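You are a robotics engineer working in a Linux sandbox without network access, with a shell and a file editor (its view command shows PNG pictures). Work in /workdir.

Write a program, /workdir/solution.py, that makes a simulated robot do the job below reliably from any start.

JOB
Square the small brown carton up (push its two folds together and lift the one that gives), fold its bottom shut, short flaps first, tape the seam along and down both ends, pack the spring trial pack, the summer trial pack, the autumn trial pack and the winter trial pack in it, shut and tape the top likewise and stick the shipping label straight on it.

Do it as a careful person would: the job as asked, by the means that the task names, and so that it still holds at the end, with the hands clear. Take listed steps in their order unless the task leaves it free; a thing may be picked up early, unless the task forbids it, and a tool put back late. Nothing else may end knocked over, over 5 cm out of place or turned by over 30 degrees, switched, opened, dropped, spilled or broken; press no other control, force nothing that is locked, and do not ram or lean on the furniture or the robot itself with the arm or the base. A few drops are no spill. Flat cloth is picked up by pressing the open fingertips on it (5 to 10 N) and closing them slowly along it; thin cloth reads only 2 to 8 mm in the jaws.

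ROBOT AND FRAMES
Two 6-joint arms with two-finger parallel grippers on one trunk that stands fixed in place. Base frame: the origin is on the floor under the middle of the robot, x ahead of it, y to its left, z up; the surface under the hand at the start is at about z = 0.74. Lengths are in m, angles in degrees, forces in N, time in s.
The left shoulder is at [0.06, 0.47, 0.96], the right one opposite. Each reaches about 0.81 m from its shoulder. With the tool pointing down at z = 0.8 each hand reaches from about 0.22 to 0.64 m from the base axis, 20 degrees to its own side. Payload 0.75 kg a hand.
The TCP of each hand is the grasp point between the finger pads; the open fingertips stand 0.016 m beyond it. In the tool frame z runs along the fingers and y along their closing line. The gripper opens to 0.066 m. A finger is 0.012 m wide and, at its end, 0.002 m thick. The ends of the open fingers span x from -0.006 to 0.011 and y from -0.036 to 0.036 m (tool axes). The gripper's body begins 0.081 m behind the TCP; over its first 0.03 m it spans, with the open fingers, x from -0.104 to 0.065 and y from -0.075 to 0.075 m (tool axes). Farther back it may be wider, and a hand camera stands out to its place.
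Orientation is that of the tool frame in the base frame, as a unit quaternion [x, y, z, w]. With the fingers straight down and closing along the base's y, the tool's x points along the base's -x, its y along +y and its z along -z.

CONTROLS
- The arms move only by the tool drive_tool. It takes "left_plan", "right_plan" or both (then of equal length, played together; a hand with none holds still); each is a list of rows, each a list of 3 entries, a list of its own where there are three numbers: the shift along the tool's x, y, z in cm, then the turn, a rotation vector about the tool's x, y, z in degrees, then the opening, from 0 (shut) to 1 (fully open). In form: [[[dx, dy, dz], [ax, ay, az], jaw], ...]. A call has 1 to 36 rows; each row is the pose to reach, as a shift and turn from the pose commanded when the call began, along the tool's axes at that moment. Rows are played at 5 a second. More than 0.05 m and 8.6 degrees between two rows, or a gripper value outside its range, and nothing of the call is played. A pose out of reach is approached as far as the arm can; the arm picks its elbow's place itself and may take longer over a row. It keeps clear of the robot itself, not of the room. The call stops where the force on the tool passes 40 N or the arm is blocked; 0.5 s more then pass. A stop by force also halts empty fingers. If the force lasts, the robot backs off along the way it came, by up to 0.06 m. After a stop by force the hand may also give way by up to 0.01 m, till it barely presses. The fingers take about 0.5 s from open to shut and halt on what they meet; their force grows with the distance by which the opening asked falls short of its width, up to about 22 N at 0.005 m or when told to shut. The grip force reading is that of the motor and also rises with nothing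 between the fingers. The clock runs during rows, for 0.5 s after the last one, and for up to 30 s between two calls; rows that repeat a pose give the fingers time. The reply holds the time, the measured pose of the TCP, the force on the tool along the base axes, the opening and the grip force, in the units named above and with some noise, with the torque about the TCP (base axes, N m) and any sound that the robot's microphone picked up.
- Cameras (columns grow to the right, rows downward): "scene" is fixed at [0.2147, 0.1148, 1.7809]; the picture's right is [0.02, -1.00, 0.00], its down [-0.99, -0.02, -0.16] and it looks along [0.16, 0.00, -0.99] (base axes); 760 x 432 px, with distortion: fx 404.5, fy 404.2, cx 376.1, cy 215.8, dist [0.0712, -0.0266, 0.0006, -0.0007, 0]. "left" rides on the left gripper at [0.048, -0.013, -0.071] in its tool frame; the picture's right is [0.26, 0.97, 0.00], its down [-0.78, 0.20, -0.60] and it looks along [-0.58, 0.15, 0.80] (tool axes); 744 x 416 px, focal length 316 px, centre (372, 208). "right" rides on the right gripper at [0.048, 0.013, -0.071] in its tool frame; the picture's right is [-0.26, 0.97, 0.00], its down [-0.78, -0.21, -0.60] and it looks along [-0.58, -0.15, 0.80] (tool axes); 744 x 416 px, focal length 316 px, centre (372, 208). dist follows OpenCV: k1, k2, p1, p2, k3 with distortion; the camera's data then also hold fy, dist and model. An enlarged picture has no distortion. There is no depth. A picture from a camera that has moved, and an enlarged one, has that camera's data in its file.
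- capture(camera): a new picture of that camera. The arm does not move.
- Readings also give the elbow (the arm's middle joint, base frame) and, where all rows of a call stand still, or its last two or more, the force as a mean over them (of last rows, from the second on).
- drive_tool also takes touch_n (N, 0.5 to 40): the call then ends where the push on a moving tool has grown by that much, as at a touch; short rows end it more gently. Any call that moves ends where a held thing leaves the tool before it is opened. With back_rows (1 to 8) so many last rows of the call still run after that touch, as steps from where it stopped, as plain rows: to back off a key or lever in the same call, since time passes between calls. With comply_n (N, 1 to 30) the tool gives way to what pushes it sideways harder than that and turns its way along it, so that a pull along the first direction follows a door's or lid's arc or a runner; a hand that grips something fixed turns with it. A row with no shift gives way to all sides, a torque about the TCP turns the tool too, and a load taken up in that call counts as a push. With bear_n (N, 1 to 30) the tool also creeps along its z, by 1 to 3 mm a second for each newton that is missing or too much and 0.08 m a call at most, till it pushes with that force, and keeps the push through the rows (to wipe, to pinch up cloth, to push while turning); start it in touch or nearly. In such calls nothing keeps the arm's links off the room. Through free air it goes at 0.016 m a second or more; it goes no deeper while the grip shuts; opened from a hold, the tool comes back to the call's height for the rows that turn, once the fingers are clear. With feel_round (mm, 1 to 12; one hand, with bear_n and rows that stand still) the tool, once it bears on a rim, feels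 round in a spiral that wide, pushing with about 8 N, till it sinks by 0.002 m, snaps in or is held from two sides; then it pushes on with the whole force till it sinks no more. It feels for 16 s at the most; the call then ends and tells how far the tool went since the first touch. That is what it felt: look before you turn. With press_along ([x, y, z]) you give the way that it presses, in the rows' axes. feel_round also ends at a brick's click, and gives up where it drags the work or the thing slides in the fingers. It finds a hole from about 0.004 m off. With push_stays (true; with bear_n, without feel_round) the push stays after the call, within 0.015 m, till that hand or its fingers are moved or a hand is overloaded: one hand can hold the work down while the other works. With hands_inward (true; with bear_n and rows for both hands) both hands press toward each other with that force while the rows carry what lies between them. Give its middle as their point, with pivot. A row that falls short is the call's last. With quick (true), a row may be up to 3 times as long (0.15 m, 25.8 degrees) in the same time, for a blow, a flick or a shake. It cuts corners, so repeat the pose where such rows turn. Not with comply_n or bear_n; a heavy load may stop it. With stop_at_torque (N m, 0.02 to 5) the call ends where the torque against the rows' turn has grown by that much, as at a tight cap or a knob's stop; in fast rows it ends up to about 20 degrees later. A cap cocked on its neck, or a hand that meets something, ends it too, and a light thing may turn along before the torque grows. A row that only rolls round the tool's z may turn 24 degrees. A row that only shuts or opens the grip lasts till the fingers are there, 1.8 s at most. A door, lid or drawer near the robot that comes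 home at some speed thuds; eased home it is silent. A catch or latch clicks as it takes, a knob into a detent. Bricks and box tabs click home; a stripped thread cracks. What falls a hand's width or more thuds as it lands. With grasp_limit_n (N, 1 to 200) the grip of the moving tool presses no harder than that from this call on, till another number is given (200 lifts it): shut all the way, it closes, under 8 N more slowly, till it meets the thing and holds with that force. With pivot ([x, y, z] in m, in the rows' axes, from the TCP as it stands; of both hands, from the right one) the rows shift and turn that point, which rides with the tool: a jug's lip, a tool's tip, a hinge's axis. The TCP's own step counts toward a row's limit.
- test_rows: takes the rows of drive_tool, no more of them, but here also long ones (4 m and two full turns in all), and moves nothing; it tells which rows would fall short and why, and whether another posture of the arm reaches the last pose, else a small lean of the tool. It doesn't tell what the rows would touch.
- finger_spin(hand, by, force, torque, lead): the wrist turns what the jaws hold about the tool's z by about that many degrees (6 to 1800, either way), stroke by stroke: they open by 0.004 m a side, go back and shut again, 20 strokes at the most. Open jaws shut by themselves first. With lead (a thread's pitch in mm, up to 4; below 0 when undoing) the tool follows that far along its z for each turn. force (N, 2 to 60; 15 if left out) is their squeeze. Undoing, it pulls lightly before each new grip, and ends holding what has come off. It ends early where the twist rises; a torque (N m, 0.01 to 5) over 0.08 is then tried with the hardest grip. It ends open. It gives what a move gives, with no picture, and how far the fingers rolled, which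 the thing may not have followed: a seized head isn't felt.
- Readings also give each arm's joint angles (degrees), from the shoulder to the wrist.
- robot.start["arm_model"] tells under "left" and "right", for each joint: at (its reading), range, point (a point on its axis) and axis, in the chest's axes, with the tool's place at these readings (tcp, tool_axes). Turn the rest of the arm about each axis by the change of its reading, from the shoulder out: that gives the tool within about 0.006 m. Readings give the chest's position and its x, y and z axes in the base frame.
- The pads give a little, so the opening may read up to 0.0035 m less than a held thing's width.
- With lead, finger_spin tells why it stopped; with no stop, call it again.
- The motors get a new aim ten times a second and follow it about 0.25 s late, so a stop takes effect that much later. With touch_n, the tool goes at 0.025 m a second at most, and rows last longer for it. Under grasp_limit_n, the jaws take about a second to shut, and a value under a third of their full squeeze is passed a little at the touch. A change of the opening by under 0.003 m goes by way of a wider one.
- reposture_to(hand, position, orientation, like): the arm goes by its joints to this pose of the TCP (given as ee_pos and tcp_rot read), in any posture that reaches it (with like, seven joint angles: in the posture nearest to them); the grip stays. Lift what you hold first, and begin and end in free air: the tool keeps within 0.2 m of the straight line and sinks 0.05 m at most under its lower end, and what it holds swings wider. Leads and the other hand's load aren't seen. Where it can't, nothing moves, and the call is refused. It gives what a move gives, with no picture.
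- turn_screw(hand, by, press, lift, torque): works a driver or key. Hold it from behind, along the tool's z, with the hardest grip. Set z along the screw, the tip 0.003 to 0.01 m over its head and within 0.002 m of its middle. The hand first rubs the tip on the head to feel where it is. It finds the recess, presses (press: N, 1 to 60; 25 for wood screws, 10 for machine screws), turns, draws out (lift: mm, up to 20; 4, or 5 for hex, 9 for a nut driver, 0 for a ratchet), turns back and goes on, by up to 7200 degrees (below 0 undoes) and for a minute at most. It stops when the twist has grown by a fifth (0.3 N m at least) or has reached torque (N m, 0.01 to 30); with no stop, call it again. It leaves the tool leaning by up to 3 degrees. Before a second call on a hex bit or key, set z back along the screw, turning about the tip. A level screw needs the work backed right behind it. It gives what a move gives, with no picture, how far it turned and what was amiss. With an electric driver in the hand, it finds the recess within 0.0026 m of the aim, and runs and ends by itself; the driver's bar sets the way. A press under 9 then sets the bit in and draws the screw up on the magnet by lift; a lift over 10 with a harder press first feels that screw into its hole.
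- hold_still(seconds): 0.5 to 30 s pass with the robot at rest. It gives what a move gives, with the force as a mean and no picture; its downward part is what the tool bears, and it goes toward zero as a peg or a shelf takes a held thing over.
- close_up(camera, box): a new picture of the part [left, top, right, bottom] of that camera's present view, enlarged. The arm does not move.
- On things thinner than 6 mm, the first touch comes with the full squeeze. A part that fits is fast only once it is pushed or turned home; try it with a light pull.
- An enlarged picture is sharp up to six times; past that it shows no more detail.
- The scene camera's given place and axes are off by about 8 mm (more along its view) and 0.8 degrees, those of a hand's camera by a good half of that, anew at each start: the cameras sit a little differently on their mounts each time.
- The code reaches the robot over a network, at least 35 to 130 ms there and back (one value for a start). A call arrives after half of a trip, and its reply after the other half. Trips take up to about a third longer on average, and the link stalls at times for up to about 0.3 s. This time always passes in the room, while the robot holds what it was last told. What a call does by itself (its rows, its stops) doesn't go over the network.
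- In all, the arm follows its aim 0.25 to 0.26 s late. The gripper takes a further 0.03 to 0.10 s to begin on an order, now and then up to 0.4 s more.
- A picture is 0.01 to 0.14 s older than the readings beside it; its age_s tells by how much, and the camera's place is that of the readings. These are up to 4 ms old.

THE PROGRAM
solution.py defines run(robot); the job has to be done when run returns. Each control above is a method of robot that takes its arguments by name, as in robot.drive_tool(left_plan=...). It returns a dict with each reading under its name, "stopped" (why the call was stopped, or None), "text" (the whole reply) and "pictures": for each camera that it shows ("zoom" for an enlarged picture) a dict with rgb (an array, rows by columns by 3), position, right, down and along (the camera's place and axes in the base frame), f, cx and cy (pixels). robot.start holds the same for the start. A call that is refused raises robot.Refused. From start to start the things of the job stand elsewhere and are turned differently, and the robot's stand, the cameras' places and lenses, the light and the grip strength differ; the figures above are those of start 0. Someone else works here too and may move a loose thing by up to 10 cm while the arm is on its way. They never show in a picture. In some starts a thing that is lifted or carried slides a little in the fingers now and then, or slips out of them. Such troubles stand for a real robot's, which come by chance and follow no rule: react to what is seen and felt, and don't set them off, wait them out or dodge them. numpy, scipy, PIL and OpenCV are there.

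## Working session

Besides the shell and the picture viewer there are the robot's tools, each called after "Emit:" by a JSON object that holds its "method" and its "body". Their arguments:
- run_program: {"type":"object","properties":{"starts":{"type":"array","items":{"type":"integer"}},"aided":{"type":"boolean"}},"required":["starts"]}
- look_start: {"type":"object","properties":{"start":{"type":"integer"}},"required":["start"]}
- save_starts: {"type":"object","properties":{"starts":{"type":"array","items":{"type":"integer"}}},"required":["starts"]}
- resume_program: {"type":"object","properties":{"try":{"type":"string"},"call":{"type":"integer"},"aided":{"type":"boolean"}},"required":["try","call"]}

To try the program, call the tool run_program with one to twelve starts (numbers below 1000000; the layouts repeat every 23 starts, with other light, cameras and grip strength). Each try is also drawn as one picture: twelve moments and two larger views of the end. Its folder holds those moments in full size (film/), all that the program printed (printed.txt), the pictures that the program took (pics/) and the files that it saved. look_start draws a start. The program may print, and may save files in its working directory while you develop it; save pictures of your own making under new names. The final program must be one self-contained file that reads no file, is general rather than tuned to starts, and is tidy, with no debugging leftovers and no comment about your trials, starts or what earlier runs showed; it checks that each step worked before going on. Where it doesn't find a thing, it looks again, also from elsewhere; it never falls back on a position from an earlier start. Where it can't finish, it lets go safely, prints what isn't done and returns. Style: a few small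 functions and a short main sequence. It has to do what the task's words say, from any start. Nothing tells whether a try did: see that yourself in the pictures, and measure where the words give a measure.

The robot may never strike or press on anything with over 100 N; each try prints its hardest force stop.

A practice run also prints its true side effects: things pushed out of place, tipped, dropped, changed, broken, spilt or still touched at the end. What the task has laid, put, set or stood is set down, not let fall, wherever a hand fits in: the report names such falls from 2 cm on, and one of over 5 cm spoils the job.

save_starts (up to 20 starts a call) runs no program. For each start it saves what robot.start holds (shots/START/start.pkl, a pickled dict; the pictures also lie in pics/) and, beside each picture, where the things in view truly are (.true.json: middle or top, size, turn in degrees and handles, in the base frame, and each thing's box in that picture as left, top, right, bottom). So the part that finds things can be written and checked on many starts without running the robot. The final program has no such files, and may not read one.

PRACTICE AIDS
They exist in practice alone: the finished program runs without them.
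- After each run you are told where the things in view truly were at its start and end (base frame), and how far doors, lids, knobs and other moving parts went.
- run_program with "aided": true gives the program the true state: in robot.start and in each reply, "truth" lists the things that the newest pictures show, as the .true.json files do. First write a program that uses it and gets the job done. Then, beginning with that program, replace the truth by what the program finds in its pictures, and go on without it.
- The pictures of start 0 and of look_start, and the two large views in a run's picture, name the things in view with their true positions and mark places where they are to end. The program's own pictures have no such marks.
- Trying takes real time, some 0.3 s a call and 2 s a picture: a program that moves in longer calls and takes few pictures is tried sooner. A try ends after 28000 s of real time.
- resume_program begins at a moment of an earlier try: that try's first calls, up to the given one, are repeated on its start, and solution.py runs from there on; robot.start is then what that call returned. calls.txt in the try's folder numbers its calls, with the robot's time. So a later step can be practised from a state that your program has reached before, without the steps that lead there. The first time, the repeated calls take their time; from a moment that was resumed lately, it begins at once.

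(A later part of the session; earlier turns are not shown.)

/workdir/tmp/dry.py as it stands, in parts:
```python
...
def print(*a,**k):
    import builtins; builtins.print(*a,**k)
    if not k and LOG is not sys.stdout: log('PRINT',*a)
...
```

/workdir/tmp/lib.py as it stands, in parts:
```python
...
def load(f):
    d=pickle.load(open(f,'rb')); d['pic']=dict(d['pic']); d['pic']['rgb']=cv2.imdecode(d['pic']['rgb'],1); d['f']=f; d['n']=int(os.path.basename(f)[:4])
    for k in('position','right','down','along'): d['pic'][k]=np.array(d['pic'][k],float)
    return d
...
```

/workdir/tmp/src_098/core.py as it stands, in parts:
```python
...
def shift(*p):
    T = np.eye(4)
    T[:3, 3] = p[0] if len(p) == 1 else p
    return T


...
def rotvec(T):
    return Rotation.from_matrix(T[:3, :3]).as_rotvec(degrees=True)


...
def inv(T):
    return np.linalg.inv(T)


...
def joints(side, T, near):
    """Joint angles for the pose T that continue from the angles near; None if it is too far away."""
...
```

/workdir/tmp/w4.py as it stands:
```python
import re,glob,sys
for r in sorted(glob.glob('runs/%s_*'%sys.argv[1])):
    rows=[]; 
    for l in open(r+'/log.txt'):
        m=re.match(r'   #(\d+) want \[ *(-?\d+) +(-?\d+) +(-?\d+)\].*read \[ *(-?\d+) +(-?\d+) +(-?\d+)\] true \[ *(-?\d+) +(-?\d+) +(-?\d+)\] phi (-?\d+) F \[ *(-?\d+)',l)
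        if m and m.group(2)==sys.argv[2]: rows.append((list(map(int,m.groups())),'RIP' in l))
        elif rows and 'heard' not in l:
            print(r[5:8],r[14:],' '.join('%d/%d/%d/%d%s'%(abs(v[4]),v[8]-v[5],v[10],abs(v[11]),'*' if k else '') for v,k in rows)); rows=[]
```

```bash
cd /workdir; grep -n "held_gun\|want \[125\|read" runs/099_start270/log.txt | sed -n 1,70p | cut -c1-170
```

```text
68:   #228 read [96 -5 22]  F [ 2  6 -3] 
69:   #229 read [98 -5 25]  F [ 0 -1 -7] 
70:  held_gun #230 0.478 -0.220 -5 10.0 m0.96 0.4s
71:   #231 read [99 -4 33]  F [-1 -5 -7] 
72:  held_gun #232 0.469 -0.233 -39 8.0 m0.97 0.5s
73:   #233 read [164 -4 36]  F [-6 -5 -8] 
74:   #234 read [158 -4 -18]  F [-6 -5 -5] 
75:   #235 read [145 -3 -56]  F [ 4  3 -3] 
76:   #236 read [142 -2 -58]  F [ 4  2 -4] 
77:   #237 want [125 0 -56] err [ 2 2 15] read [113 -2 -57]  F [15  6 -6] 
78:   #238 want [125 0 -49] err [ 2 1 15] read [109 -1 -46]  F [ 9  1 -7] 
79:   #239 want [125 0 -42] err [ 3 0 11] read [105 0 -30]  F [ 8  1 -8] 
80:   #240 want [125 0 -36] err [ 3 -1 8] read [102 1 -18]  F [ 9  2 -8] 
81:   #241 want [125 0 -29] err [ 4 -2 5] read [99 2 -5]  F [ 8  2 -8] 
82:   #242 want [125 0 -22] err [ 4 -2 4] read [97 2 6]  F [ 8  1 -7] 
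83:   #243 want [125 0 -16] err [5 0 5] read [94 0 15]  F [ 8  1 -8] 
84:   #244 want [125 0 -9] err [ 5 -1 2] read [91 1 27]  F [ 8  1 -8] 
85:   #245 want [125 0 -2] err [ 7 -5 5] read [77 5 47]  F [ 4  1 -7] 
86:   #246 read [135 1 23]  F [ 6  6 -3] 
87:   #247 read [98 3 27]  F [ 1  6 -2] 
88:  held_gun #248 0.470 -0.230 -69 4.0 m0.98 0.5s
89:   #249 read [98 2 27]  F [ 1  7 -1] 
90:  held_gun #250 0.474 -0.226 -41 5.0 m0.97 0.4s
91:   #251 read [161 -1 39]  F [-5 -5 -8] 
92:   #252 read [154 -2 -19]  F [-6 -5 -5] 
93:   #253 read [142 -2 -55]  F [ 2  2 -3] 
94:   #254 want [125 0 -56] err [ 3 0 23] read [105 0 -57]  F [13  6 -6] 
95:   #255 want [125 0 -49] err [ 4 1 21] read [ 99 -1 -41]  F [ 7  2 -7] 
96:   #256 want [125 0 -42] err [ 5 -1 14] read [ 93 1 -20]  F [ 7  1 -8] 
97:   #257 want [125 0 -36] err [5 0 8] read [91 0 -6]  F [ 7  0 -8] 
98:   #258 want [125 0 -29] err [ 5 -1 6] read [88 1 6]  F [ 8  2 -8] 
99:   #259 want [125 0 -22] err [ 6 -2 3] read [87 2 18]  F [ 8  1 -7] 
100:   #260 want [125 0 -16] err [ 6 -1 3] read [87 1 25]  F [ 7  1 -7] 
101:   #261 want [125 0 -9] err [ 6 -1 -1] read [86 1 36]  F [ 8  1 -8] 
102:   #262 want [125 0 -2] err [ 9 -4 10] read [65 4 56]  F [ 1  1 -6] 
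103:   #263 read [137 1 24]  F [ 7  6 -3] 
104:   #264 read [96 3 27]  F [ 1  6 -2] 
105:   #265 read [99 2 30]  F [ 1  6 -2] 
106:  held_gun #266 0.472 -0.229 -61 3.0 m0.98 0.5s
107:   #267 read [99 -1 29]  F [ 2  6 -1] 
108:  held_gun #268 0.473 -0.228 -48 3.0 m0.98 0.4s
109:   #269 read [99 -1 28]  F [ 2  5 -2] 
110:   #270 want [100 3 14] err [ -2 -1 -10] read [102 4 20]  F [ 1  3 12] RIP
111:   #271 want [90 3 14] err [-9 1 -7] read [100 2 17]  F [1 3 6] 
112:   #272 want [80 3 14] err [-3 2 -4] read [84 1 15]  F [2 2 6] RIP
113:   #273 want [71 3 14] err [ 0 2 -2] read [71 1 15]  F [1 2 5] RIP
114:   #274 want [61 3 14] err [-1 3 -1] read [62 0 14]  F [ 1 -2  2] 
115:   #275 want [51 3 14] err [ 3 2 -1] read [48 1 14]  F [ 1 -2  2] RIP
116:   #276 want [41 3 14] err [-3 2 0] read [44 1 14]  F [ 1 -4  4] 
117:   #277 want [32 3 14] err [-1 0 0] read [33 3 14]  F [ 2 -3  4] RIP
118:   #278 want [22 3 14] err [-1 0 0] read [23 3 14]  F [ 1 -3  4] 
119:   #279 want [12 3 14] err [1 0 0] read [11 3 14]  F [ 1 -3  3] RIP
120:   #286 want [ 4 3 14] err [ 0 -1 0] read [ 4 4 14]  F [ 2 -2  4] 
121:   #287 want [-6 3 14] err [-2 -1 0] read [-5 4 13]  F [ 2 -2  6] RIP
122:   #288 want [-16 3 14] err [-3 1 0] read [-14 2 14]  F [ 2 -2  6] 
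123:   #289 want [-27 3 14] err [-2 1 0] read [-25 2 14]  F [ 3 -3  8] RIP
124:   #290 want [-37 3 14] err [-1 0 0] read [-36 3 13]  F [ 2 -3  5] RIP
125:   #291 want [-47 3 14] err [0 0 0] read [-47 3 14]  F [ 2 -3  6] 
126:   #292 want [-57 3 14] err [-2 -1 0] read [-55 4 14]  F [ 3 -2  7] RIP
127:   #293 want [-67 3 14] err [1 0 0] read [-68 3 14]  F [ 3 -3  5] 
128:   #294 want [-78 3 14] err [ 0 -1 0] read [-77 4 14]  F [ 2 -4  6] RIP
129:   #295 want [-88 3 14] err [-1 -1 0] read [-87 4 13]  F [ 3 -3  6] 
130:   #296 want [-98 3 14] err [0 0 0] read [-98 3 13]  F [ 2 -3  6] RIP
131:   #297 read [-114 -4 33]  F [ 3 -4 -6] 
132:   #298 read [-144 -3 16]  F [ 6 -5 -6] 
133:   #299 read [-139 -2 -3]  F [ 6 -6 -5] 
134:   #300 want [-125 0 -5] err [-4 -3 28] read [-98 3 -4]  F [-9  5 -6] RIP
135:   #301 want [-125 0 -12] err [-4 -3 20] read [-96 3 0]  F [-7  2 -6] 
136:   #302 want [-125 0 -19] err [-5 -1 9] read [-93 1 6]  F [-6  1 -7] 
137:   #303 want [-125 0 -26] err [-5 -3 3] read [-89 3 10]  F [-10   5  -6] 
```

```bash
cd /workdir; for r in 094 095 096 097; do python3 tmp/w4.py $r -125; done 2>&1 | cut -c1-220 | head -40; grep -n "want \[-125" -B4 -A3 runs/097_start242/log.txt | sed -n 1,40p | cut -c1-170
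```

```text
096 230 107/-10/-51/14* 104/-11/-49/12 104/-13/-49/13 99/-9/-50/13 99/-10/-50/12 99/-9/-49/11 99/-10/-49/9 99/-12/-49/6* 99/-11/-49/7
096 230 112/-2/-54/11* 110/0/-53/12 110/-2/-53/15 107/-9/-51/15 106/-10/-51/13 106/-10/-50/10 106/-11/-51/8* 106/-10/-50/8 106/-9/-50/9*
096 231 107/15/-54/12* 107/15/-54/11 107/14/-54/13 104/14/-54/14 103/14/-54/11 103/15/-54/10 103/15/-54/7 103/13/-53/7* 103/13/-53/6
096 231 110/1/-55/13* 110/1/-55/12 110/2/-54/11 109/2/-54/13 109/2/-54/17 108/3/-54/13 108/2/-54/9 108/3/-54/10* 108/2/-53/11*
096 233 110/23/-55/14 109/22/-55/13 109/22/-55/13 102/26/-56/13 102/25/-55/15 102/25/-55/13 102/26/-54/9 102/26/-54/8 102/24/-54/6
096 233 110/13/-55/14* 110/13/-54/11 109/12/-54/13 107/13/-54/13 107/13/-54/12 107/15/-54/9 107/15/-54/8 107/15/-53/8* 107/14/-53/8
096 233 111/5/-54/14* 110/6/-53/12 110/4/-54/14 109/5/-53/15 108/1/-51/14 107/1/-51/13 107/1/-51/10* 107/0/-51/7 108/2/-51/6*
096 236 107/11/-54/17* 107/11/-53/17 102/14/-54/14 102/15/-54/15 101/13/-54/16 101/14/-53/13 101/15/-53/15* 101/14/-53/13 101/14/-53/12
096 236 110/1/-55/19* 110/2/-54/16 110/2/-54/19 109/4/-54/19 109/3/-53/17 109/3/-53/15 109/2/-53/11* 108/3/-53/8 109/2/-53/10*
096 246 99/-26/-50/14* 98/-27/-49/9 97/-28/-49/8 97/-29/-49/13 94/-32/-48/13 94/-33/-48/10 94/-33/-48/5 94/-40/-49/10 94/-39/-48/8
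096 252 106/4/-52/12* 106/1/-52/8 105/1/-51/11 104/3/-51/12 103/3/-51/11 103/4/-50/11 103/3/-51/8* 103/4/-50/7 103/4/-50/7
097 231 107/13/-54/13* 107/14/-54/8 107/15/-54/8 107/16/-54/10 106/15/-54/12 107/14/-54/11 106/14/-53/9* 107/13/-52/8 106/14/-52/8
097 233 110/16/-54/14 109/14/-54/14 108/15/-53/14 104/17/-54/14* 104/18/-54/10 104/19/-53/12 103/17/-54/9 104/17/-54/7* 104/18/-53/5
097 233 105/9/-55/12* 102/9/-54/8 102/9/-54/8* 102/9/-55/12 100/9/-55/12* 100/10/-54/10 100/11/-54/9 100/9/-54/6 100/8/-54/7*
097 234 104/6/-52/13* 104/9/-52/11 104/8/-52/13 104/9/-52/13 103/7/-52/13 104/9/-52/9 104/8/-51/6* 103/7/-51/8 103/7/-51/7
097 236 111/12/-54/18* 104/15/-54/16 103/15/-54/16 102/15/-54/16 101/13/-54/16 101/14/-54/14 102/12/-54/9 101/12/-54/9* 101/15/-54/8
097 238 108/-5/-55/12* 105/-3/-54/11 105/-3/-53/12 103/-1/-52/13 103/-2/-52/11 103/-2/-52/11 102/-3/-52/8* 102/-2/-51/6 103/-2/-52/6
097 242 101/-18/-51/14* 100/-21/-51/12 99/-23/-50/14 97/-24/-50/13 97/-21/-50/12 97/-22/-49/11 97/-21/-50/9 97/-22/-49/8 97/-23/-48/5
097 244 103/-2/-52/12* 103/-3/-52/8 103/-3/-51/9 102/-3/-51/11 100/-1/-52/12 99/-1/-52/9 99/0/-51/6 99/-1/-51/6* 99/0/-51/7
097 246 89/-68/-51/11 87/-68/-51/5 73/-69/-55/1 73/-69/-55/2 73/-69/-54/4 74/-69/-55/8 75/-73/-54/6 76/-80/-57/5 77/-81/-58/5
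097 246 99/9/-55/14* 99/8/-55/6 98/8/-55/6 98/8/-55/7 98/8/-55/14 98/7/-55/11* 98/9/-55/11 98/9/-54/9 98/9/-54/9*
136-   #361 read [-146 4 22] true [-153 -7 17] phi -52 F [ 6 -6 -7] 
137-   #363 read [-141 5 4] true [-148 -8 -2] phi -60 F [ 3 -3 -4] 
138-   #365 read [-140 1 -3] true [-147 -11 -10] phi -60 F [-3  3 -2] 
139-    round #366 0.364 -0.134 -42 [90, 90, 90, 90] [ 0 -1 17] [ 0  4 -2] roller [-0.147 -0.011 -0.01 ] phi -60 read [-0.14   0.001 -0.003]
140:   #368 want [-125 -4 -5] err [-4 -5 23] read [-101 1 -3] true [-129 -17 -30] phi -51 F [-14   6  -4] RIP 16
141:   #370 want [-125 -4 -12] err [-4 -5 14] read [-100 1 1] true [-129 -20 -26] phi -51 F [-12   6  -6] 
142:   #372 want [-125 -4 -19] err [-4 -4 6] read [-99 0 3] true [-130 -23 -25] phi -50 F [-14   8  -4] 
143:   #374 want [-125 -4 -26] err [-4 -1 1] read [-97 -3 2] true [-131 -27 -28] phi -50 F [-13   6  -4] 
144:   #376 want [-125 -4 -34] err [-4 1 -3] read [-97 -5 -2] true [-130 -26 -30] phi -50 F [-12   5  -4] 
145:   #378 want [-125 -4 -41] err [-4 1 -4] read [-97 -5 -7] true [-132 -27 -37] phi -49 F [-11   4  -4] 
146:   #380 want [-125 -4 -48] err [-4 1 -3] read [-97 -5 -15] true [-130 -26 -44] phi -50 F [-9  2 -2] 
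147:   #382 want [-125 -4 -55] err [-4 0 -6] read [-97 -4 -20] true [-131 -26 -49] phi -49 F [-8  0 -2] 
148:   #384 want [-125 -4 -62] err [-4 0 -5] read [-97 -4 -27] true [-132 -27 -57] phi -48 F [-5 -1 -3] 
149-    down #385 0.365 -0.136 -42 [90, 90, 90, 90] [ 0  1 17] [-4  3 -3] roller [-0.131 -0.027 -0.057] phi -49 read [-0.097 -0.004 -0.027]
150-   #387 read [-148 1 -26] true [-183 -23 -53] phi -46 F [ 6 -5 -4] 
151-   #389 read [-150 1 24] true [-184 -15 7] phi -33 F [-2  1 -7] 
```

```bash
cd /workdir; grep -n "want \[-125\|want \[-98\|want \[-88\|snap" -A0 runs/099_start274/log.txt | sed -n 1,45p | cut -c1-170; grep -n "#5[6-9][0-9] " runs/099_start274/log.txt | cut -c1-150 | tail -28
```

```text
134:   #295 want [-88 3 14] err [ 0 -1 0] read [-88 4 13]  F [ 4 -2  5] 
135:   #296 want [-98 3 14] err [-1 0 0] read [-97 3 13]  F [ 3 -3  7] RIP
--
140:   #301 want [-125 0 -5] err [-3 -2 25] read [-102 2 -5]  F [-13   5  -4] RIP
141:   #302 want [-125 0 -12] err [-4 -4 18] read [-99 4 -3]  F [-10   4  -6] 
142:   #303 want [-125 0 -19] err [-4 -3 9] read [-98 3 1]  F [-7  1 -6] 
143:   #304 want [-125 0 -26] err [-4 -1 2] read [-96 1 3]  F [-12   6  -5] 
144:   #305 want [-125 0 -34] err [-5 1 0] read [-93 -1 0]  F [-12   5  -4] 
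145:   #306 want [-125 0 -41] err [-5 0 -3] read [-93 0 -3]  F [-10   4  -3] 
146:   #307 want [-125 0 -48] err [-5 1 -5] read [-93 -1 -9]  F [-8  2 -3] RIP
147:   #308 want [-125 0 -55] err [-5 0 -7] read [-93 0 -14]  F [-5  0 -2] 
148:  #309 drive_tool:  | heard: snap
149:   #309 want [-125 0 -62] err [-6 0 6] read [-83 0 -23]  F [-7  0 -2] 
--
230:  #534 drive_tool:  | heard: snap
--
250:  #553 drive_tool:  | heard: snap
--
278:   #587 want [-88 3 14] err [ 1 -1 0] read [-89 4 13]  F [ 3 -3  7] 
279:   #588 want [-98 3 14] err [0 0 0] read [-98 3 13]  F [ 2 -3  5] RIP
--
283:  #592 drive_tool:  | heard: snap
284:   #592 want [-125 0 -5] err [-5 -5 36] read [-93 5 -7]  F [-9  4 -5] 
285:   #593 want [-125 0 -12] err [-6 -5 26] read [-87 5 2]  F [-10   6  -8] 
286:   #594 want [-125 0 -19] err [-6 -4 13] read [-84 4 11]  F [-7  3 -7] 
287:   #595 want [-125 0 -26] err [-6 -3 4] read [-84 3 14]  F [-11   7  -8] 
288:   #596 want [-125 0 -34] err [-6 -3 -3] read [-83 3 14]  F [-12   7  -5] 
289:   #597 want [-125 0 -41] err [-6 2 -6] read [-83 -2 9]  F [-12   6  -3] 
290:   #598 want [-125 0 -48] err [ -6 2 -10] read [-83 -2 6]  F [-5  1 -2] 
291:   #599 want [-125 0 -55] err [ -6 -3 -14] read [-82 3 5]  F [-7  2  3] 
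292:   #600 want [-125 0 -62] err [ -6 -9 -21] read [-84 9 3]  F [-14   4  10] 
--
326:  #667 drive_tool:  | heard: snap
--
346:  #686 drive_tool:  | heard: snap
--
376:   #723 want [-88 3 14] err [ 0 -2 0] read [-87 5 13]  F [ 3 -2  7] 
377:   #724 want [-98 3 14] err [ 0 -1 0] read [-98 4 13]  F [ 3 -4  6] RIP
--
381:  #728 drive_tool:  | heard: snap
382:   #728 want [-125 0 -5] err [-5 -4 37] read [-92 4 -7]  F [-13   7  -6] 
383:   #729 want [-125 0 -12] err [-5 -4 24] read [-88 4 3]  F [-7  3 -7] 
384:   #730 want [-125 0 -19] err [-6 -4 13] read [-86 4 10]  F [-10   5  -6] 
385:   #731 want [-125 0 -26] err [-6 -3 5] read [-86 3 11]  F [-11   7  -6] 
386:   #732 want [-125 0 -34] err [-6 -2 -2] read [-85 2 12]  F [-13   8  -5] 
264:   #566 want [51 3 14] err [-4 2 0] read [55 1 14]  F [2 0 6] 
265:   #567 want [41 3 14] err [-1 2 0] read [43 1 13]  F [ 2 -3  4] RIP
266:   #568 want [32 3 14] err [-2 1 0] read [33 2 14]  F [ 1 -4  5] RIP
267:   #569 want [22 3 14] err [-2 0 0] read [24 3 13]  F [ 2 -3  4] 
268:   #570 want [12 3 14] err [-2 0 0] read [14 3 13]  F [ 2 -2  6] RIP
269:   #578 want [ 4 3 14] err [-1 -1 0] read [ 5 4 13]  F [ 2 -3  7] 
270:   #579 want [-6 3 14] err [0 0 0] read [-6 3 13]  F [ 2 -3  6] RIP
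271:   #580 want [-16 3 14] err [1 1 0] read [-17 2 14]  F [ 3 -3  5] 
272:   #581 want [-27 3 14] err [-1 -1 0] read [-25 4 13]  F [ 3 -3  6] RIP
273:   #582 want [-37 3 14] err [-1 0 0] read [-36 3 13]  F [ 3 -3  6] 
274:   #583 want [-47 3 14] err [0 0 0] read [-47 3 13]  F [ 3 -3  6] RIP
275:   #584 want [-57 3 14] err [-2 0 0] read [-55 3 13]  F [ 3 -2  7] 
276:   #585 want [-67 3 14] err [0 0 0] read [-67 3 14]  F [ 2 -3  6] RIP
277:   #586 want [-78 3 14] err [-2 -1 0] read [-76 4 13]  F [ 3 -4  7] RIP
278:   #587 want [-88 3 14] err [ 1 -1 0] read [-89 4 13]  F [ 3 -3  7] 
279:   #588 want [-98 3 14] err [0 0 0] read [-98 3 13]  F [ 2 -3  5] RIP
280:   #589 read [-111 -3 30]  F [ 4 -4 -6] 
281:   #590 read [-142 1 15]  F [ 5 -5 -5] 
282:   #591 read [-137 0 -4]  F [ 6 -4 -4] 
283:  #592 drive_tool:  | heard: snap
284:   #592 want [-125 0 -5] err [-5 -5 36] read [-93 5 -7]  F [-9  4 -5] 
285:   #593 want [-125 0 -12] err [-6 -5 26] read [-87 5 2]  F [-10   6  -8] 
286:   #594 want [-125 0 -19] err [-6 -4 13] read [-84 4 11]  F [-7  3 -7] 
287:   #595 want [-125 0 -26] err [-6 -3 4] read [-84 3 14]  F [-11   7  -8] 
288:   #596 want [-125 0 -34] err [-6 -3 -3] read [-83 3 14]  F [-12   7  -5] 
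289:   #597 want [-125 0 -41] err [-6 2 -6] read [-83 -2 9]  F [-12   6  -3] 
290:   #598 want [-125 0 -48] err [ -6 2 -10] read [-83 -2 6]  F [-5  1 -2] 
291:   #599 want [-125 0 -55] err [ -6 -3 -14] read [-82 3 5]  F [-7  2  3] 
```

```bash
cd /workdir; sed -n 1,200p runs/099_start267/log.txt | cut -c1-230 | grep -n "== 5" -A75 | head -120
```

```text
24:== 5 squaring the carton up call 106 t 209.9
25-  tube #108 0.463 -0.088 -68 0.248 m0.97 1.5s
26-  tube #110 0.463 -0.087 -68 0.159 m0.97 1.5s
27-  tube #112 0.462 -0.088 -67 0.685 m0.97 0.3s
28-  tube #120 0.430 -0.064 -91 3.0 m0.97 1.5s
29-  tube #122 0.430 -0.065 -91 4.0 m0.98 0.2s
30-{'left': np.float64(-0.0005756042693513264), 'right': np.float64(-7.800387168421796e-05)}
31-   in 0.028 [-1.2  1.8 -3. ] [0.  1.1 0.1] 0.4238
32-   in 0.022 [-2.5  1.6 -2.9] [-0.7  0.3  1.4] 0.4116
33-   in 0.016 [-3.6 -0.2 -3.1] [-0.9  0.5  1.1] 0.4004
34-   in 0.010 [-3.5 -0.6 -3.4] [-1.3  0.4 -0. ] 0.3887
35-   in 0.005 [-3.   0.3 -4.1] [-1.6  0.9  1.7] 0.3793
36-   in 0.000 [-3.2 -0.  -5.2] [-2.2  0.9  1.5] 0.3722
37-   in -0.005 [-3.2 -0.4 -8.3] [-2.8  0.2  4.9] 0.3719
38-  #138 drive_tool: stopped in row 3 (left hand): the arm was blocked (hand on something outside); the command | 
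39-PRINT square up: stopped in row 3 (left hand): the arm was blocked (hand on something outside); the commanded pose is now the measured one
40-  tube #146 0.433 -0.055 -91 0.698 m0.97 1.8s
41-  tube #148 0.434 -0.054 -92 0.82 m0.97 1.5s
42-  tube #150 0.434 -0.056 -92 3.0 m0.97 0.3s
43-{'left': np.float64(-0.0006122415362704858), 'right': np.float64(0.00022611401461225533)}
44-   in 0.028 [ 4.5 -2.9 -3.3] [ 3.3 -0.2  1.5] 0.4355
45-   in 0.022 [ 6.  -1.6 -3.8] [3.4 0.3 1.5] 0.4232
46-   in 0.016 [ 6.  -1.7 -3.4] [3.2 0.2 1. ] 0.4118
47-   in 0.010 [ 6.  -2.1 -3.2] [ 3.1 -0.5  1.8] 0.3991
48-   in 0.005 [ 6.  -2.1 -3.8] [3.5 0.5 0.1] 0.39
49-   in 0.000 [ 6.  -2.3 -3. ] [ 3.1 -0.4  1.6] 0.3786
50-   in -0.005 [ 6.  -2.5 -5.1] [ 3.4 -1.8  2.6] 0.3729
51-   in -0.010 [ 6.  -3.9 -7.9] [ 4.6 -0.8  4.9] 0.3729
52-  #166 drive_tool: stopped in row 2 (left hand): the arm was blocked (hand on something outside); the command | 
53-PRINT square up: stopped in row 2 (left hand): the arm was blocked (hand on something outside); the commanded pose is now the measured one
54-  tube #174 0.438 -0.047 -92 1.0 m0.97 1.6s
55-  tube #176 0.438 -0.047 -92 0.7 m0.97 1.6s
56-  tube #178 0.438 -0.048 -93 4.0 m0.97 0.4s
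57-{'left': np.float64(-0.0007941587748283574), 'right': np.float64(-0.00015721458962236756)}
58-   in 0.028 [ 4.5 -3.6 -3.1] [ 3.2 -0.1  1.6] 0.4375
59-   in 0.022 [ 6.  -2.3 -3.9] [ 3.3  0.3 -0.2] 0.4226
60-   in 0.016 [ 6.  -2.1 -3.5] [ 3.1 -0.3  1.2] 0.4111
61-   in 0.010 [ 6.  -2.6 -4. ] [3.3 0.1 0.7] 0.398
62-   in 0.005 [ 6.  -2.1 -3.6] [ 3.2 -0.5  1.7] 0.3891
63-   in 0.000 [ 6.  -1.8 -3.8] [ 3.5 -0.5  2.3] 0.3797
64-   in -0.005 [ 6.  -2.2 -4.6] [ 3.8 -0.4  2. ] 0.3733
65-   in -0.010 [ 6.  -3.6 -7.2] [ 4.1 -0.6  5. ] 0.3731
66-h 0.00031394088956426813 [-0.0219 -0.0201  0.0021] [-0.0022  0.0068  0.0009]
67-  #195 drive_tool: stopped in row 1 (left hand): the arm was blocked (hand on something outside); the command | 
68-PRINT square up: stopped in row 1 (left hand): the arm was blocked (hand on something outside); the commanded pose is now the measured one
69-  tube #203 0.441 -0.040 -93 3.0 m0.97 1.6s
70-  tube #205 0.441 -0.040 -93 0.484 m0.97 1.8s
71-  tube #207 0.441 -0.043 -93 0.666 m0.95 0.3s
72-  tube #216 0.427 -0.046 -94 6.0 m0.98 1.8s
73-  tube #218 0.428 -0.046 -94 6.0 m0.98 0.3s
74-{'left': np.float64(-0.0006562812908476046), 'right': np.float64(-0.00045106246586912313)}
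75-   in 0.028 [ 4.5 -2.6 -2.9] [ 2.1 -1.3  1.9] 0.435
76-   in 0.022 [ 6.  -2.  -3.3] [ 3.  -0.7  1.9] 0.4238
77-   in 0.016 [ 6.  -1.9 -3.3] [ 3.5 -0.1  0.5] 0.4107
78-   in 0.010 [ 6.  -1.8 -3.9] [3.6 0.5 0.9] 0.3992
79-   in 0.005 [ 6.  -2.1 -3.5] [3.2 0.2 1. ] 0.3904
80-   in 0.000 [ 6.  -2.6 -3.8] [ 3.1 -0.   1.5] 0.3813
81-   in -0.005 [ 6.  -2.6 -4.6] [ 3.2 -0.4  1.6] 0.373
82-   in -0.010 [ 6.  -2.4 -7.8] [ 3.4 -1.5  6.9] 0.3727
83-  #234 drive_tool: stopped in row 2 (left hand): the arm was blocked (hand on something outside); the command | 
84-PRINT square up: stopped in row 2 (left hand): the arm was blocked (hand on something outside); the commanded pose is now the measured one
85-GAVE UP squaring the carton up stopped in row 2 (left hand): the arm was blocked (hand on something outside); the commanded pose is now the measured one
```

```bash
cd /workdir; cat > tmp/q1.py <<'E'
import pickle,numpy as np,sys,glob
exec(open('src/core.py').read())
np.set_printoptions(precision=3,suppress=True,linewidth=200)
def sh(run,ns):
    for n in ns:
        d=pickle.load(open('runs/%s/ck/%d.pkl'%(run,n),'rb'))[0]; l=d['last']
        T=shift(l['left_ee_pos']); T[:3,:3]=Rotation.from_quat(l['left_tcp_rot']).as_matrix()
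        S=d['sent']['left']; q=np.delete(l['left_joint angles'],2); qs=joints('left',S,q)
        print(n,'t',l['clock'],'p',T[:3,3],'e',(1000*(S-T)[:3,3]).round(),'rot',rotvec(S@inv(T)).round(1),'q',q,'dq',(qs-q).round(1),'F',l['left_ft_force'],l['left_moment'],l['right_ft_force'])
sh('099_start267',[135,136,137,138,164,165,166,192,193,194,195,232,233,234])
print(pickle.load(open('runs/099_start267/ck/138.pkl','rb'))[0]['last']['text'])
print(pickle.load(open('runs/099_start267/ck/138.pkl','rb'))[0]['bias'])
E
python3 tmp/q1.py; grep -l "arm was blocked" runs/09*/log.txt runs/08*/log.txt; grep -h "^h " runs/099*/log.txt runs/098*/log.txt
```

```text
135 t 247.5 p [0.435 0.017 0.775] e [-5. -7. -3.] rot [-0.6 -0.1 -0.6] q [43.5 48.5 75.1 33.8 39.4 15.3] dq [ 0.8  0.5 -0.2  1.  -0.6 -0.7] F [-4.9, 8.4, 3.9] [0.17, -0.1, 0.04] [-5.9, -4.8, 4.5]
136 t 249.3 p [0.434 0.017 0.774] e [-38. -28.   2.] rot [-0.8  0.7 -3.1] q [44.1 47.6 77.  33.2 36.4 17.5] dq [ 4.5 -0.5  1.   1.3 -0.7  0.6] F [8.5, 4.5, 4.5] [0.42, 0.07, -0.2] [0.4, -12.1, 5.8]
137 t 250.9 p [0.434 0.016 0.774] e [-55. -44.   4.] rot [-1.6  1.1 -4.4] q [44.7 47.4 77.3 31.2 35.6 20.6] dq [ 6.6 -0.3  0.3  2.1 -0.8  0.9] F [8.5, 12.3, 6.5] [0.66, 0.08, -0.27] [-2.9, -17.3, 2.6]
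138 t 252.3 p [0.433 0.016 0.774] e [0. 0. 0.] rot [ 0.  0. -0.] q [44.8 47.2 77.5 30.2 35.2 22.2] dq [ 0.1 -0.   0.  -0.  -0.   0.1] F [-1.1, 1.6, 2.1] [0.06, -0.03, 0.05] [1.0, 0.4, -0.6]
164 t 285.4 p [0.433 0.024 0.772] e [-33. -32.  14.] rot [-1.4  0.1 -2.5] q [43.5 47.4 77.9 33.2 37.2 16.5] dq [ 4.4 -1.4  0.1  0.8 -0.2  1.5] F [9.6, 4.5, 3.4] [0.42, 0.03, -0.24] [-1.3, -11.7, 2.3]
165 t 286.9 p [0.433 0.024 0.771] e [-50. -48.  16.] rot [-2.3  0.4 -4. ] q [44.  47.2 78.  31.3 36.5 19.6] dq [ 6.6 -1.2 -0.3  1.6 -0.4  1.7] F [7.1, 12.9, 6.0] [0.61, 0.06, -0.3] [-3.7, -18.0, 0.5]
166 t 288.2 p [0.433 0.025 0.771] e [0. 0. 0.] rot [0. 0. 0.] q [44.1 47.1 78.2 30.4 36.1 21. ] dq [ 0.  -0.1  0.1  0.1 -0.1  0.1] F [-0.8, 1.1, 2.9] [0.09, -0.03, -0.01] [1.6, 0.1, -1.0]
192 t 321.3 p [0.439 0.032 0.771] e [-34. -33.  13.] rot [-1.5  0.1 -2.7] q [42.4 47.4 77.8 33.6 38.2 14.6] dq [ 4.5 -1.3  0.2  1.  -0.4  1.4] F [8.2, 5.5, 4.7] [0.45, 0.03, -0.21] [-2.1, -12.9, 2.3]
193 t 322.9 p [0.439 0.031 0.771] e [-51. -49.  15.] rot [-2.3  0.3 -4.2] q [42.9 47.3 77.9 31.7 37.4 17.8] dq [ 6.7 -1.3 -0.2  1.9 -0.6  1.4] F [6.7, 14.5, 6.1] [0.68, 0.12, -0.3] [-4.0, -16.6, 1.6]
194 t 323.8 p [0.439 0.031 0.771] e [-57. -54.  16.] rot [-2.5  0.5 -4.7] q [43.  47.2 77.9 31.2 37.3 18.7] dq [ 7.4 -1.1 -0.3  2.  -0.7  1.6] F [9.0, 15.9, 6.7] [0.78, 0.17, -0.32] [-4.0, -19.2, 0.4]
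195 t 324.6 p [0.439 0.032 0.771] e [0. 0. 0.] rot [0. 0. 0.] q [42.9 47.1 78.1 31.2 37.1 18.7] dq [-0.  -0.1  0.2  0.1 -0.1 -0. ] F [-1.6, 1.1, 2.4] [0.12, -0.01, 0.01] [1.3, -0.5, -0.2]
232 t 375.7 p [0.434 0.034 0.771] e [-36. -33.  13.] rot [-1.3  0.3 -2.9] q [42.3 46.8 79.1 34.7 38.2 11.9] dq [ 4.8 -1.5  0.5  0.8 -0.3  1.5] F [10.2, 5.0, 2.9] [0.39, 0.03, -0.21] [-2.6, -11.3, 0.3]
233 t 377.3 p [0.434 0.034 0.771] e [-54. -50.  15.] rot [-2.1  0.5 -4.5] q [42.8 46.6 79.3 32.9 37.4 15.1] dq [ 7.1 -1.3  0.1  1.7 -0.5  1.6] F [9.0, 13.0, 7.1] [0.72, 0.1, -0.28] [-4.4, -15.9, 0.6]
234 t 378.5 p [0.434 0.035 0.771] e [0. 0. 0.] rot [-0.  0.  0.] q [42.9 46.4 79.6 32.3 37.  16.2] dq [-0.  -0.   0.1 -0.1 -0.1 -0. ] F [-2.9, 3.4, 3.1] [0.12, -0.03, 0.0] [2.2, -0.1, 0.2]
clock: 252.3
left_ee_pos: [0.4335, 0.0164, 0.7743]
left_tcp_rot: [0.006, 0.968, -0.247, 0.038]
left_ft_force: [-1.1, 1.6, 2.1]
left_moment: [0.06, -0.03, 0.05]
left_gripper_width: 0.0659
left_finger_force: 0.0
left_joint angles: [44.8, 47.2, 0.0, 77.5, 30.2, 35.2, 22.2]
left_elbow: [0.2451, 0.2873, 1.1209]
right_ee_pos: [0.4202, -0.3332, 0.7607]
right_tcp_rot: [0.033, 0.997, 0.061, -0.016]
right_ft_force: [1.0, 0.4, -0.6]
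right_moment: [-0.01, 0.11, 0.02]
right_gripper_width: 0.0
right_finger_force: 23.0
right_joint angles: [17.1, 28.8, 0.0, 112.8, 11.5, 38.4, 11.9]
right_elbow: [0.2471, -0.4118, 1.1962]
left joints allow a turn about the tool's z of: [190.0, -150.0]
chest position: [-0.0003, -0.0001, 0.96]
chest axes: [[1.0, 0.0, 0.0], [0.0, 1.0, 0.0], [0.0, 0.0, 1.0]]
stops so far: 1
stopped in row 3 (left hand): the arm was blocked (hand on something outside); the commanded pose is now the measured one
{'left': array([-1.232, -0.08 ,  0.412,  0.454,  1.671,  2.901]), 'right': array([ 0.735, -0.119,  0.253,  0.681, -2.399,  0.323])}
runs/096_start243/log.txt
runs/099_start267/log.txt
h 0.0021781428953492332 [-0.0145 -0.0075  0.0018] [-0.0034  0.0067  0.0016]
h 0.002422988772519008 [-0.0177 -0.0164  0.0026] [-0.0029  0.0082  0.001 ]
h 0.0018438043335821108 [-0.0143 -0.0074  0.0018] [-0.0029  0.0041  0.0013]
h 0.0023672185544373336 [-0.0175 -0.0112  0.001 ] [-0.0022  0.0019  0.0015]
h 0.00031394088956426813 [-0.0219 -0.0201  0.0021] [-0.0022  0.0068  0.0009]
h -0.00014771355451137502 [-0.0213 -0.0189  0.0026] [-0.0025  0.0088  0.0012]
h -0.0002472526640406869 [-0.0154 -0.0132  0.0019] [-0.0023  0.0078  0.0011]
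h -4.747213178935006e-05 [-0.0222 -0.0198  0.0027] [-0.0021  0.0068  0.001 ]
h 0.002315559330249184 [-0.0207 -0.0187  0.0036] [-0.0026  0.0077  0.0009]
h 0.003324312186126832 [-0.0188 -0.0112  0.0031] [-0.0033  0.0069  0.0012]
h 0.0022580384483538163 [-0.0204 -0.0136  0.002 ] [-0.0032  0.0044  0.0014]
h 0.004333451788240517 [-0.0157 -0.0132  0.0016] [-0.0018  0.0056  0.0008]
h 5.008127107308802e-05 [-0.02   -0.0137  0.0029] [-0.0043  0.0082  0.0016]
h 0.002955155704724377 [-0.0218 -0.0156  0.0031] [-0.0029  0.0032  0.0011]
h 0.0033803790796071986 [-0.0163 -0.0182  0.0018] [-0.0015  0.0113  0.001 ]
h 0.0020965865499794623 [-0.0152 -0.0084  0.0018] [-0.004   0.0087  0.002 ]
h 0.0024874059275471483 [-0.0159 -0.0094  0.0013] [-0.0032  0.0049  0.0013]
h 0.0022886481566132266 [-0.0207 -0.0145  0.003 ] [-0.0031  0.004   0.0011]
h 0.0027437841937502094 [-0.0166 -0.0096  0.0015] [-0.0038  0.0086  0.0018]
h 0.0032805414614091033 [-0.0174 -0.0103  0.0013] [-0.0033  0.0072  0.0019]
h 0.003152385449410433 [-0.019  -0.0114  0.0024] [-0.0027  0.0037  0.0012]
h 0.003391614112134067 [-0.0201 -0.0128  0.0023] [-0.0029  0.0042  0.0012]
h 0.0034191630827737907 [-0.0177 -0.0111  0.0013] [-0.0036  0.0077  0.0019]
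h 0.0027232390164311226 [-0.0157 -0.0085  0.0016] [-0.0024  0.0021  0.001 ]
h 0.002996159038118451 [-0.0158 -0.0134  0.0017] [-0.0023  0.0082  0.0012]
h 0.002668468024649484 [-0.0203 -0.0177  0.0024] [-0.0027  0.0086  0.0011]
h 0.0026318992129652496 [-0.0206 -0.0133  0.0022] [-0.0028  0.0038  0.0013]
```

```bash
cd /workdir; grep "== 5" -A62 runs/099_start268/log.txt | cut -c1-150; grep -h "== 5" -A16 runs/096_start243/log.txt | cut -c1-150 | tail -9;  grep -h "blocked" runs/096_start243/log.txt | cut -c1-150
```

```text
== 5 squaring the carton up call 150 t 269.8
  tube #152 0.457 -0.065 -103 0.252 m0.97 1.7s
  tube #154 0.457 -0.064 -103 0.433 m0.97 1.5s
  tube #156 0.457 -0.065 -104 0.522 m0.97 0.3s
  tube #164 0.412 -0.056 -92 0.078 m0.97 1.5s
  tube #166 0.411 -0.055 -92 0.095 m0.97 0.3s
{'left': np.float64(-0.003782280317376041), 'right': np.float64(-0.0025634935348933796)}
   in 0.028 [ 4.5 -2.3 -2.9] [ 2.8 -0.4  1. ] 0.4336
   in 0.022 [ 6.  -1.2 -3.6] [ 3.1 -0.1  1.3] 0.4215
   in 0.016 [ 6.  -2.  -4.2] [ 3.1 -0.   1.3] 0.4092
   in 0.010 [ 6.  -2.3 -4.1] [ 3.2 -0.3  0.9] 0.3977
   in 0.005 [ 6.  -2.4 -3.3] [ 3.3 -0.2  0.8] 0.3878
   in 0.000 [ 6.  -1.7 -4. ] [ 3.5 -0.5  1.3] 0.3787
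   in -0.005 [ 6.  -2.6 -3.9] [ 3.8 -0.4  2.9] 0.3737
   in -0.010 [ 6.  -4.1 -7.7] [ 4.1 -0.3  5.7] 0.3737
h -0.00014771355451137502 [-0.0213 -0.0189  0.0026] [-0.0025  0.0088  0.0012]
span 0.37350711503201384 0.0007726093554539792
   in 0.028 [ 4.5 -2.5 -3.2] [ 2.6 -0.6  0.3] 0.4344
   in 0.022 [ 6.  -1.3 -3.5] [ 3.  -0.2  0.4] 0.4223
   in 0.016 [ 6.  -1.2 -3.5] [3.2 0.3 1.2] 0.4104
   in 0.010 [ 6.  -2.2 -3.5] [ 3.  -0.7  2. ] 0.3982
   in 0.005 [ 6.  -2.3 -3.6] [ 3.5 -0.1  0.6] 0.3888
   in 0.000 [ 6.  -1.9 -3.2] [3.5 0.5 1.4] 0.3786
   in -0.005 [ 6.  -3.  -5.1] [ 3.2 -0.3  3.4] 0.3737
   in -0.010 [ 6.  -3.8 -8.4] [ 3.4 -0.6  5.6] 0.3735
h -0.0002472526640406869 [-0.0154 -0.0132  0.0019] [-0.0023  0.0078  0.0011]
span 0.37305322271743957 0.001249404143004007
   in 0.028 [ 4.5 -2.5 -3.4] [ 2.4 -0.8  0.4] 0.4334
   in 0.022 [ 6.  -1.8 -3.3] [ 2.9 -0.6  1.1] 0.4216
   in 0.016 [ 6.  -1.8 -3.8] [ 3.4 -0.2  1. ] 0.4103
   in 0.010 [ 6.  -1.8 -4. ] [3.5 0.4 1.1] 0.3982
   in 0.005 [ 6. -2. -3.] [ 3.2 -0.1  0.8] 0.3891
   in 0.000 [ 6.  -2.2 -4.2] [3.3 0.4 1.3] 0.3791
   in -0.005 [ 6.  -2.8 -4.7] [ 3.  -0.4  2.7] 0.3749
   in -0.010 [ 6.  -3.1 -8.5] [ 3.3 -0.4  6. ] 0.3743
h -4.747213178935006e-05 [-0.0222 -0.0198  0.0027] [-0.0021  0.0068  0.001 ]
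span 0.37421816854745266 0.0013030934711195652
PRINT square up: the fold has not given
  tube #219 0.400 -0.055 -88 0.562 m0.97 1.8s
  tube #221 0.400 -0.054 -89 0.16 m0.97 1.7s
  tube #223 0.400 -0.052 -88 0.062 m0.97 0.2s
{'left': np.float64(-0.0038004094353344398), 'right': np.float64(-0.002628396905660524)}
   in 0.028 [ 4.5 -1.9 -3. ] [ 2.3 -0.6  1. ] 0.4354
   in 0.022 [ 5.8 -1.4 -3.3] [ 2.7 -0.3  1. ] 0.423
   in 0.016 [ 6.  -0.9 -4.5] [ 2.9 -0.8  1. ] 0.4104
   in 0.010 [ 6.  -1.7 -3.5] [ 3.5 -0.   1. ] 0.3984
   in 0.005 [ 6.  -1.5 -3.4] [ 3.5 -0.5  1.4] 0.3889
   in 0.000 [ 6.  -1.7 -3.6] [ 3.9 -0.3  0.8] 0.3793
   in -0.005 [ 6.  -1.7 -5.3] [ 4.1 -0.3  3.6] 0.3733
   in -0.010 [  6.   -1.6 -11. ] [ 4.3 -0.3  6.4] 0.3732
h 0.002315559330249184 [-0.0207 -0.0187  0.0036] [-0.0026  0.0077  0.0009]
span 0.3733247396885077 0.004213051795281697
      force 7
      force 3.5
      force 3.1
      force 2.5
      force -0.9
      force 1.3
  tube #251 0.392 -0.077 -85 30.0 m0.97 1.5s
  tube #253 0.392 -0.074 -85 30.0 m0.97 0.3s
    sunk 0.008381043758442508
    sunk 0.030867741355418143
    sunk 0.04392882767258599
{'left': np.float64(0.00220590362021722), 'right': np.float64(0.0013944572337414307)}
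   in 0.028 [-0.5  1.2 -2.4] [0.5 0.3 1.7] 0.4299
   in 0.022 [-1.4 -0.1 -2.5] [ 0.3 -0.1  1.5] 0.4173
   in 0.016 [-1.3  0.2 -2.2] [ 0.3 -0.2  1.3] 0.4042
   in 0.010 [-1.5 -0.3 -2.8] [0.5 0.4 1.1] 0.3937
   in 0.005 [-1.3  0.4 -2.8] [ 0.2 -0.1  1.5] 0.3823
   in 0.000 [-1.6 -0.8 -3.7] [ 0.2 -0.2  3.3] 0.3737
   in -0.005 [-1.  -1.5 -6. ] [ 0.3 -0.2  4.2] 0.372
   in -0.010 [ 0.1 -0.6 -8.1] [ 0.5 -0.7  9. ] 0.3724
  #140 drive_tool: stopped in row 1 (left hand): the arm was blocked (hand on something outside); the command | 
PRINT square up: stopped in row 1 (left hand): the arm was blocked (hand on something outside); the commanded pose is now the measured one
```

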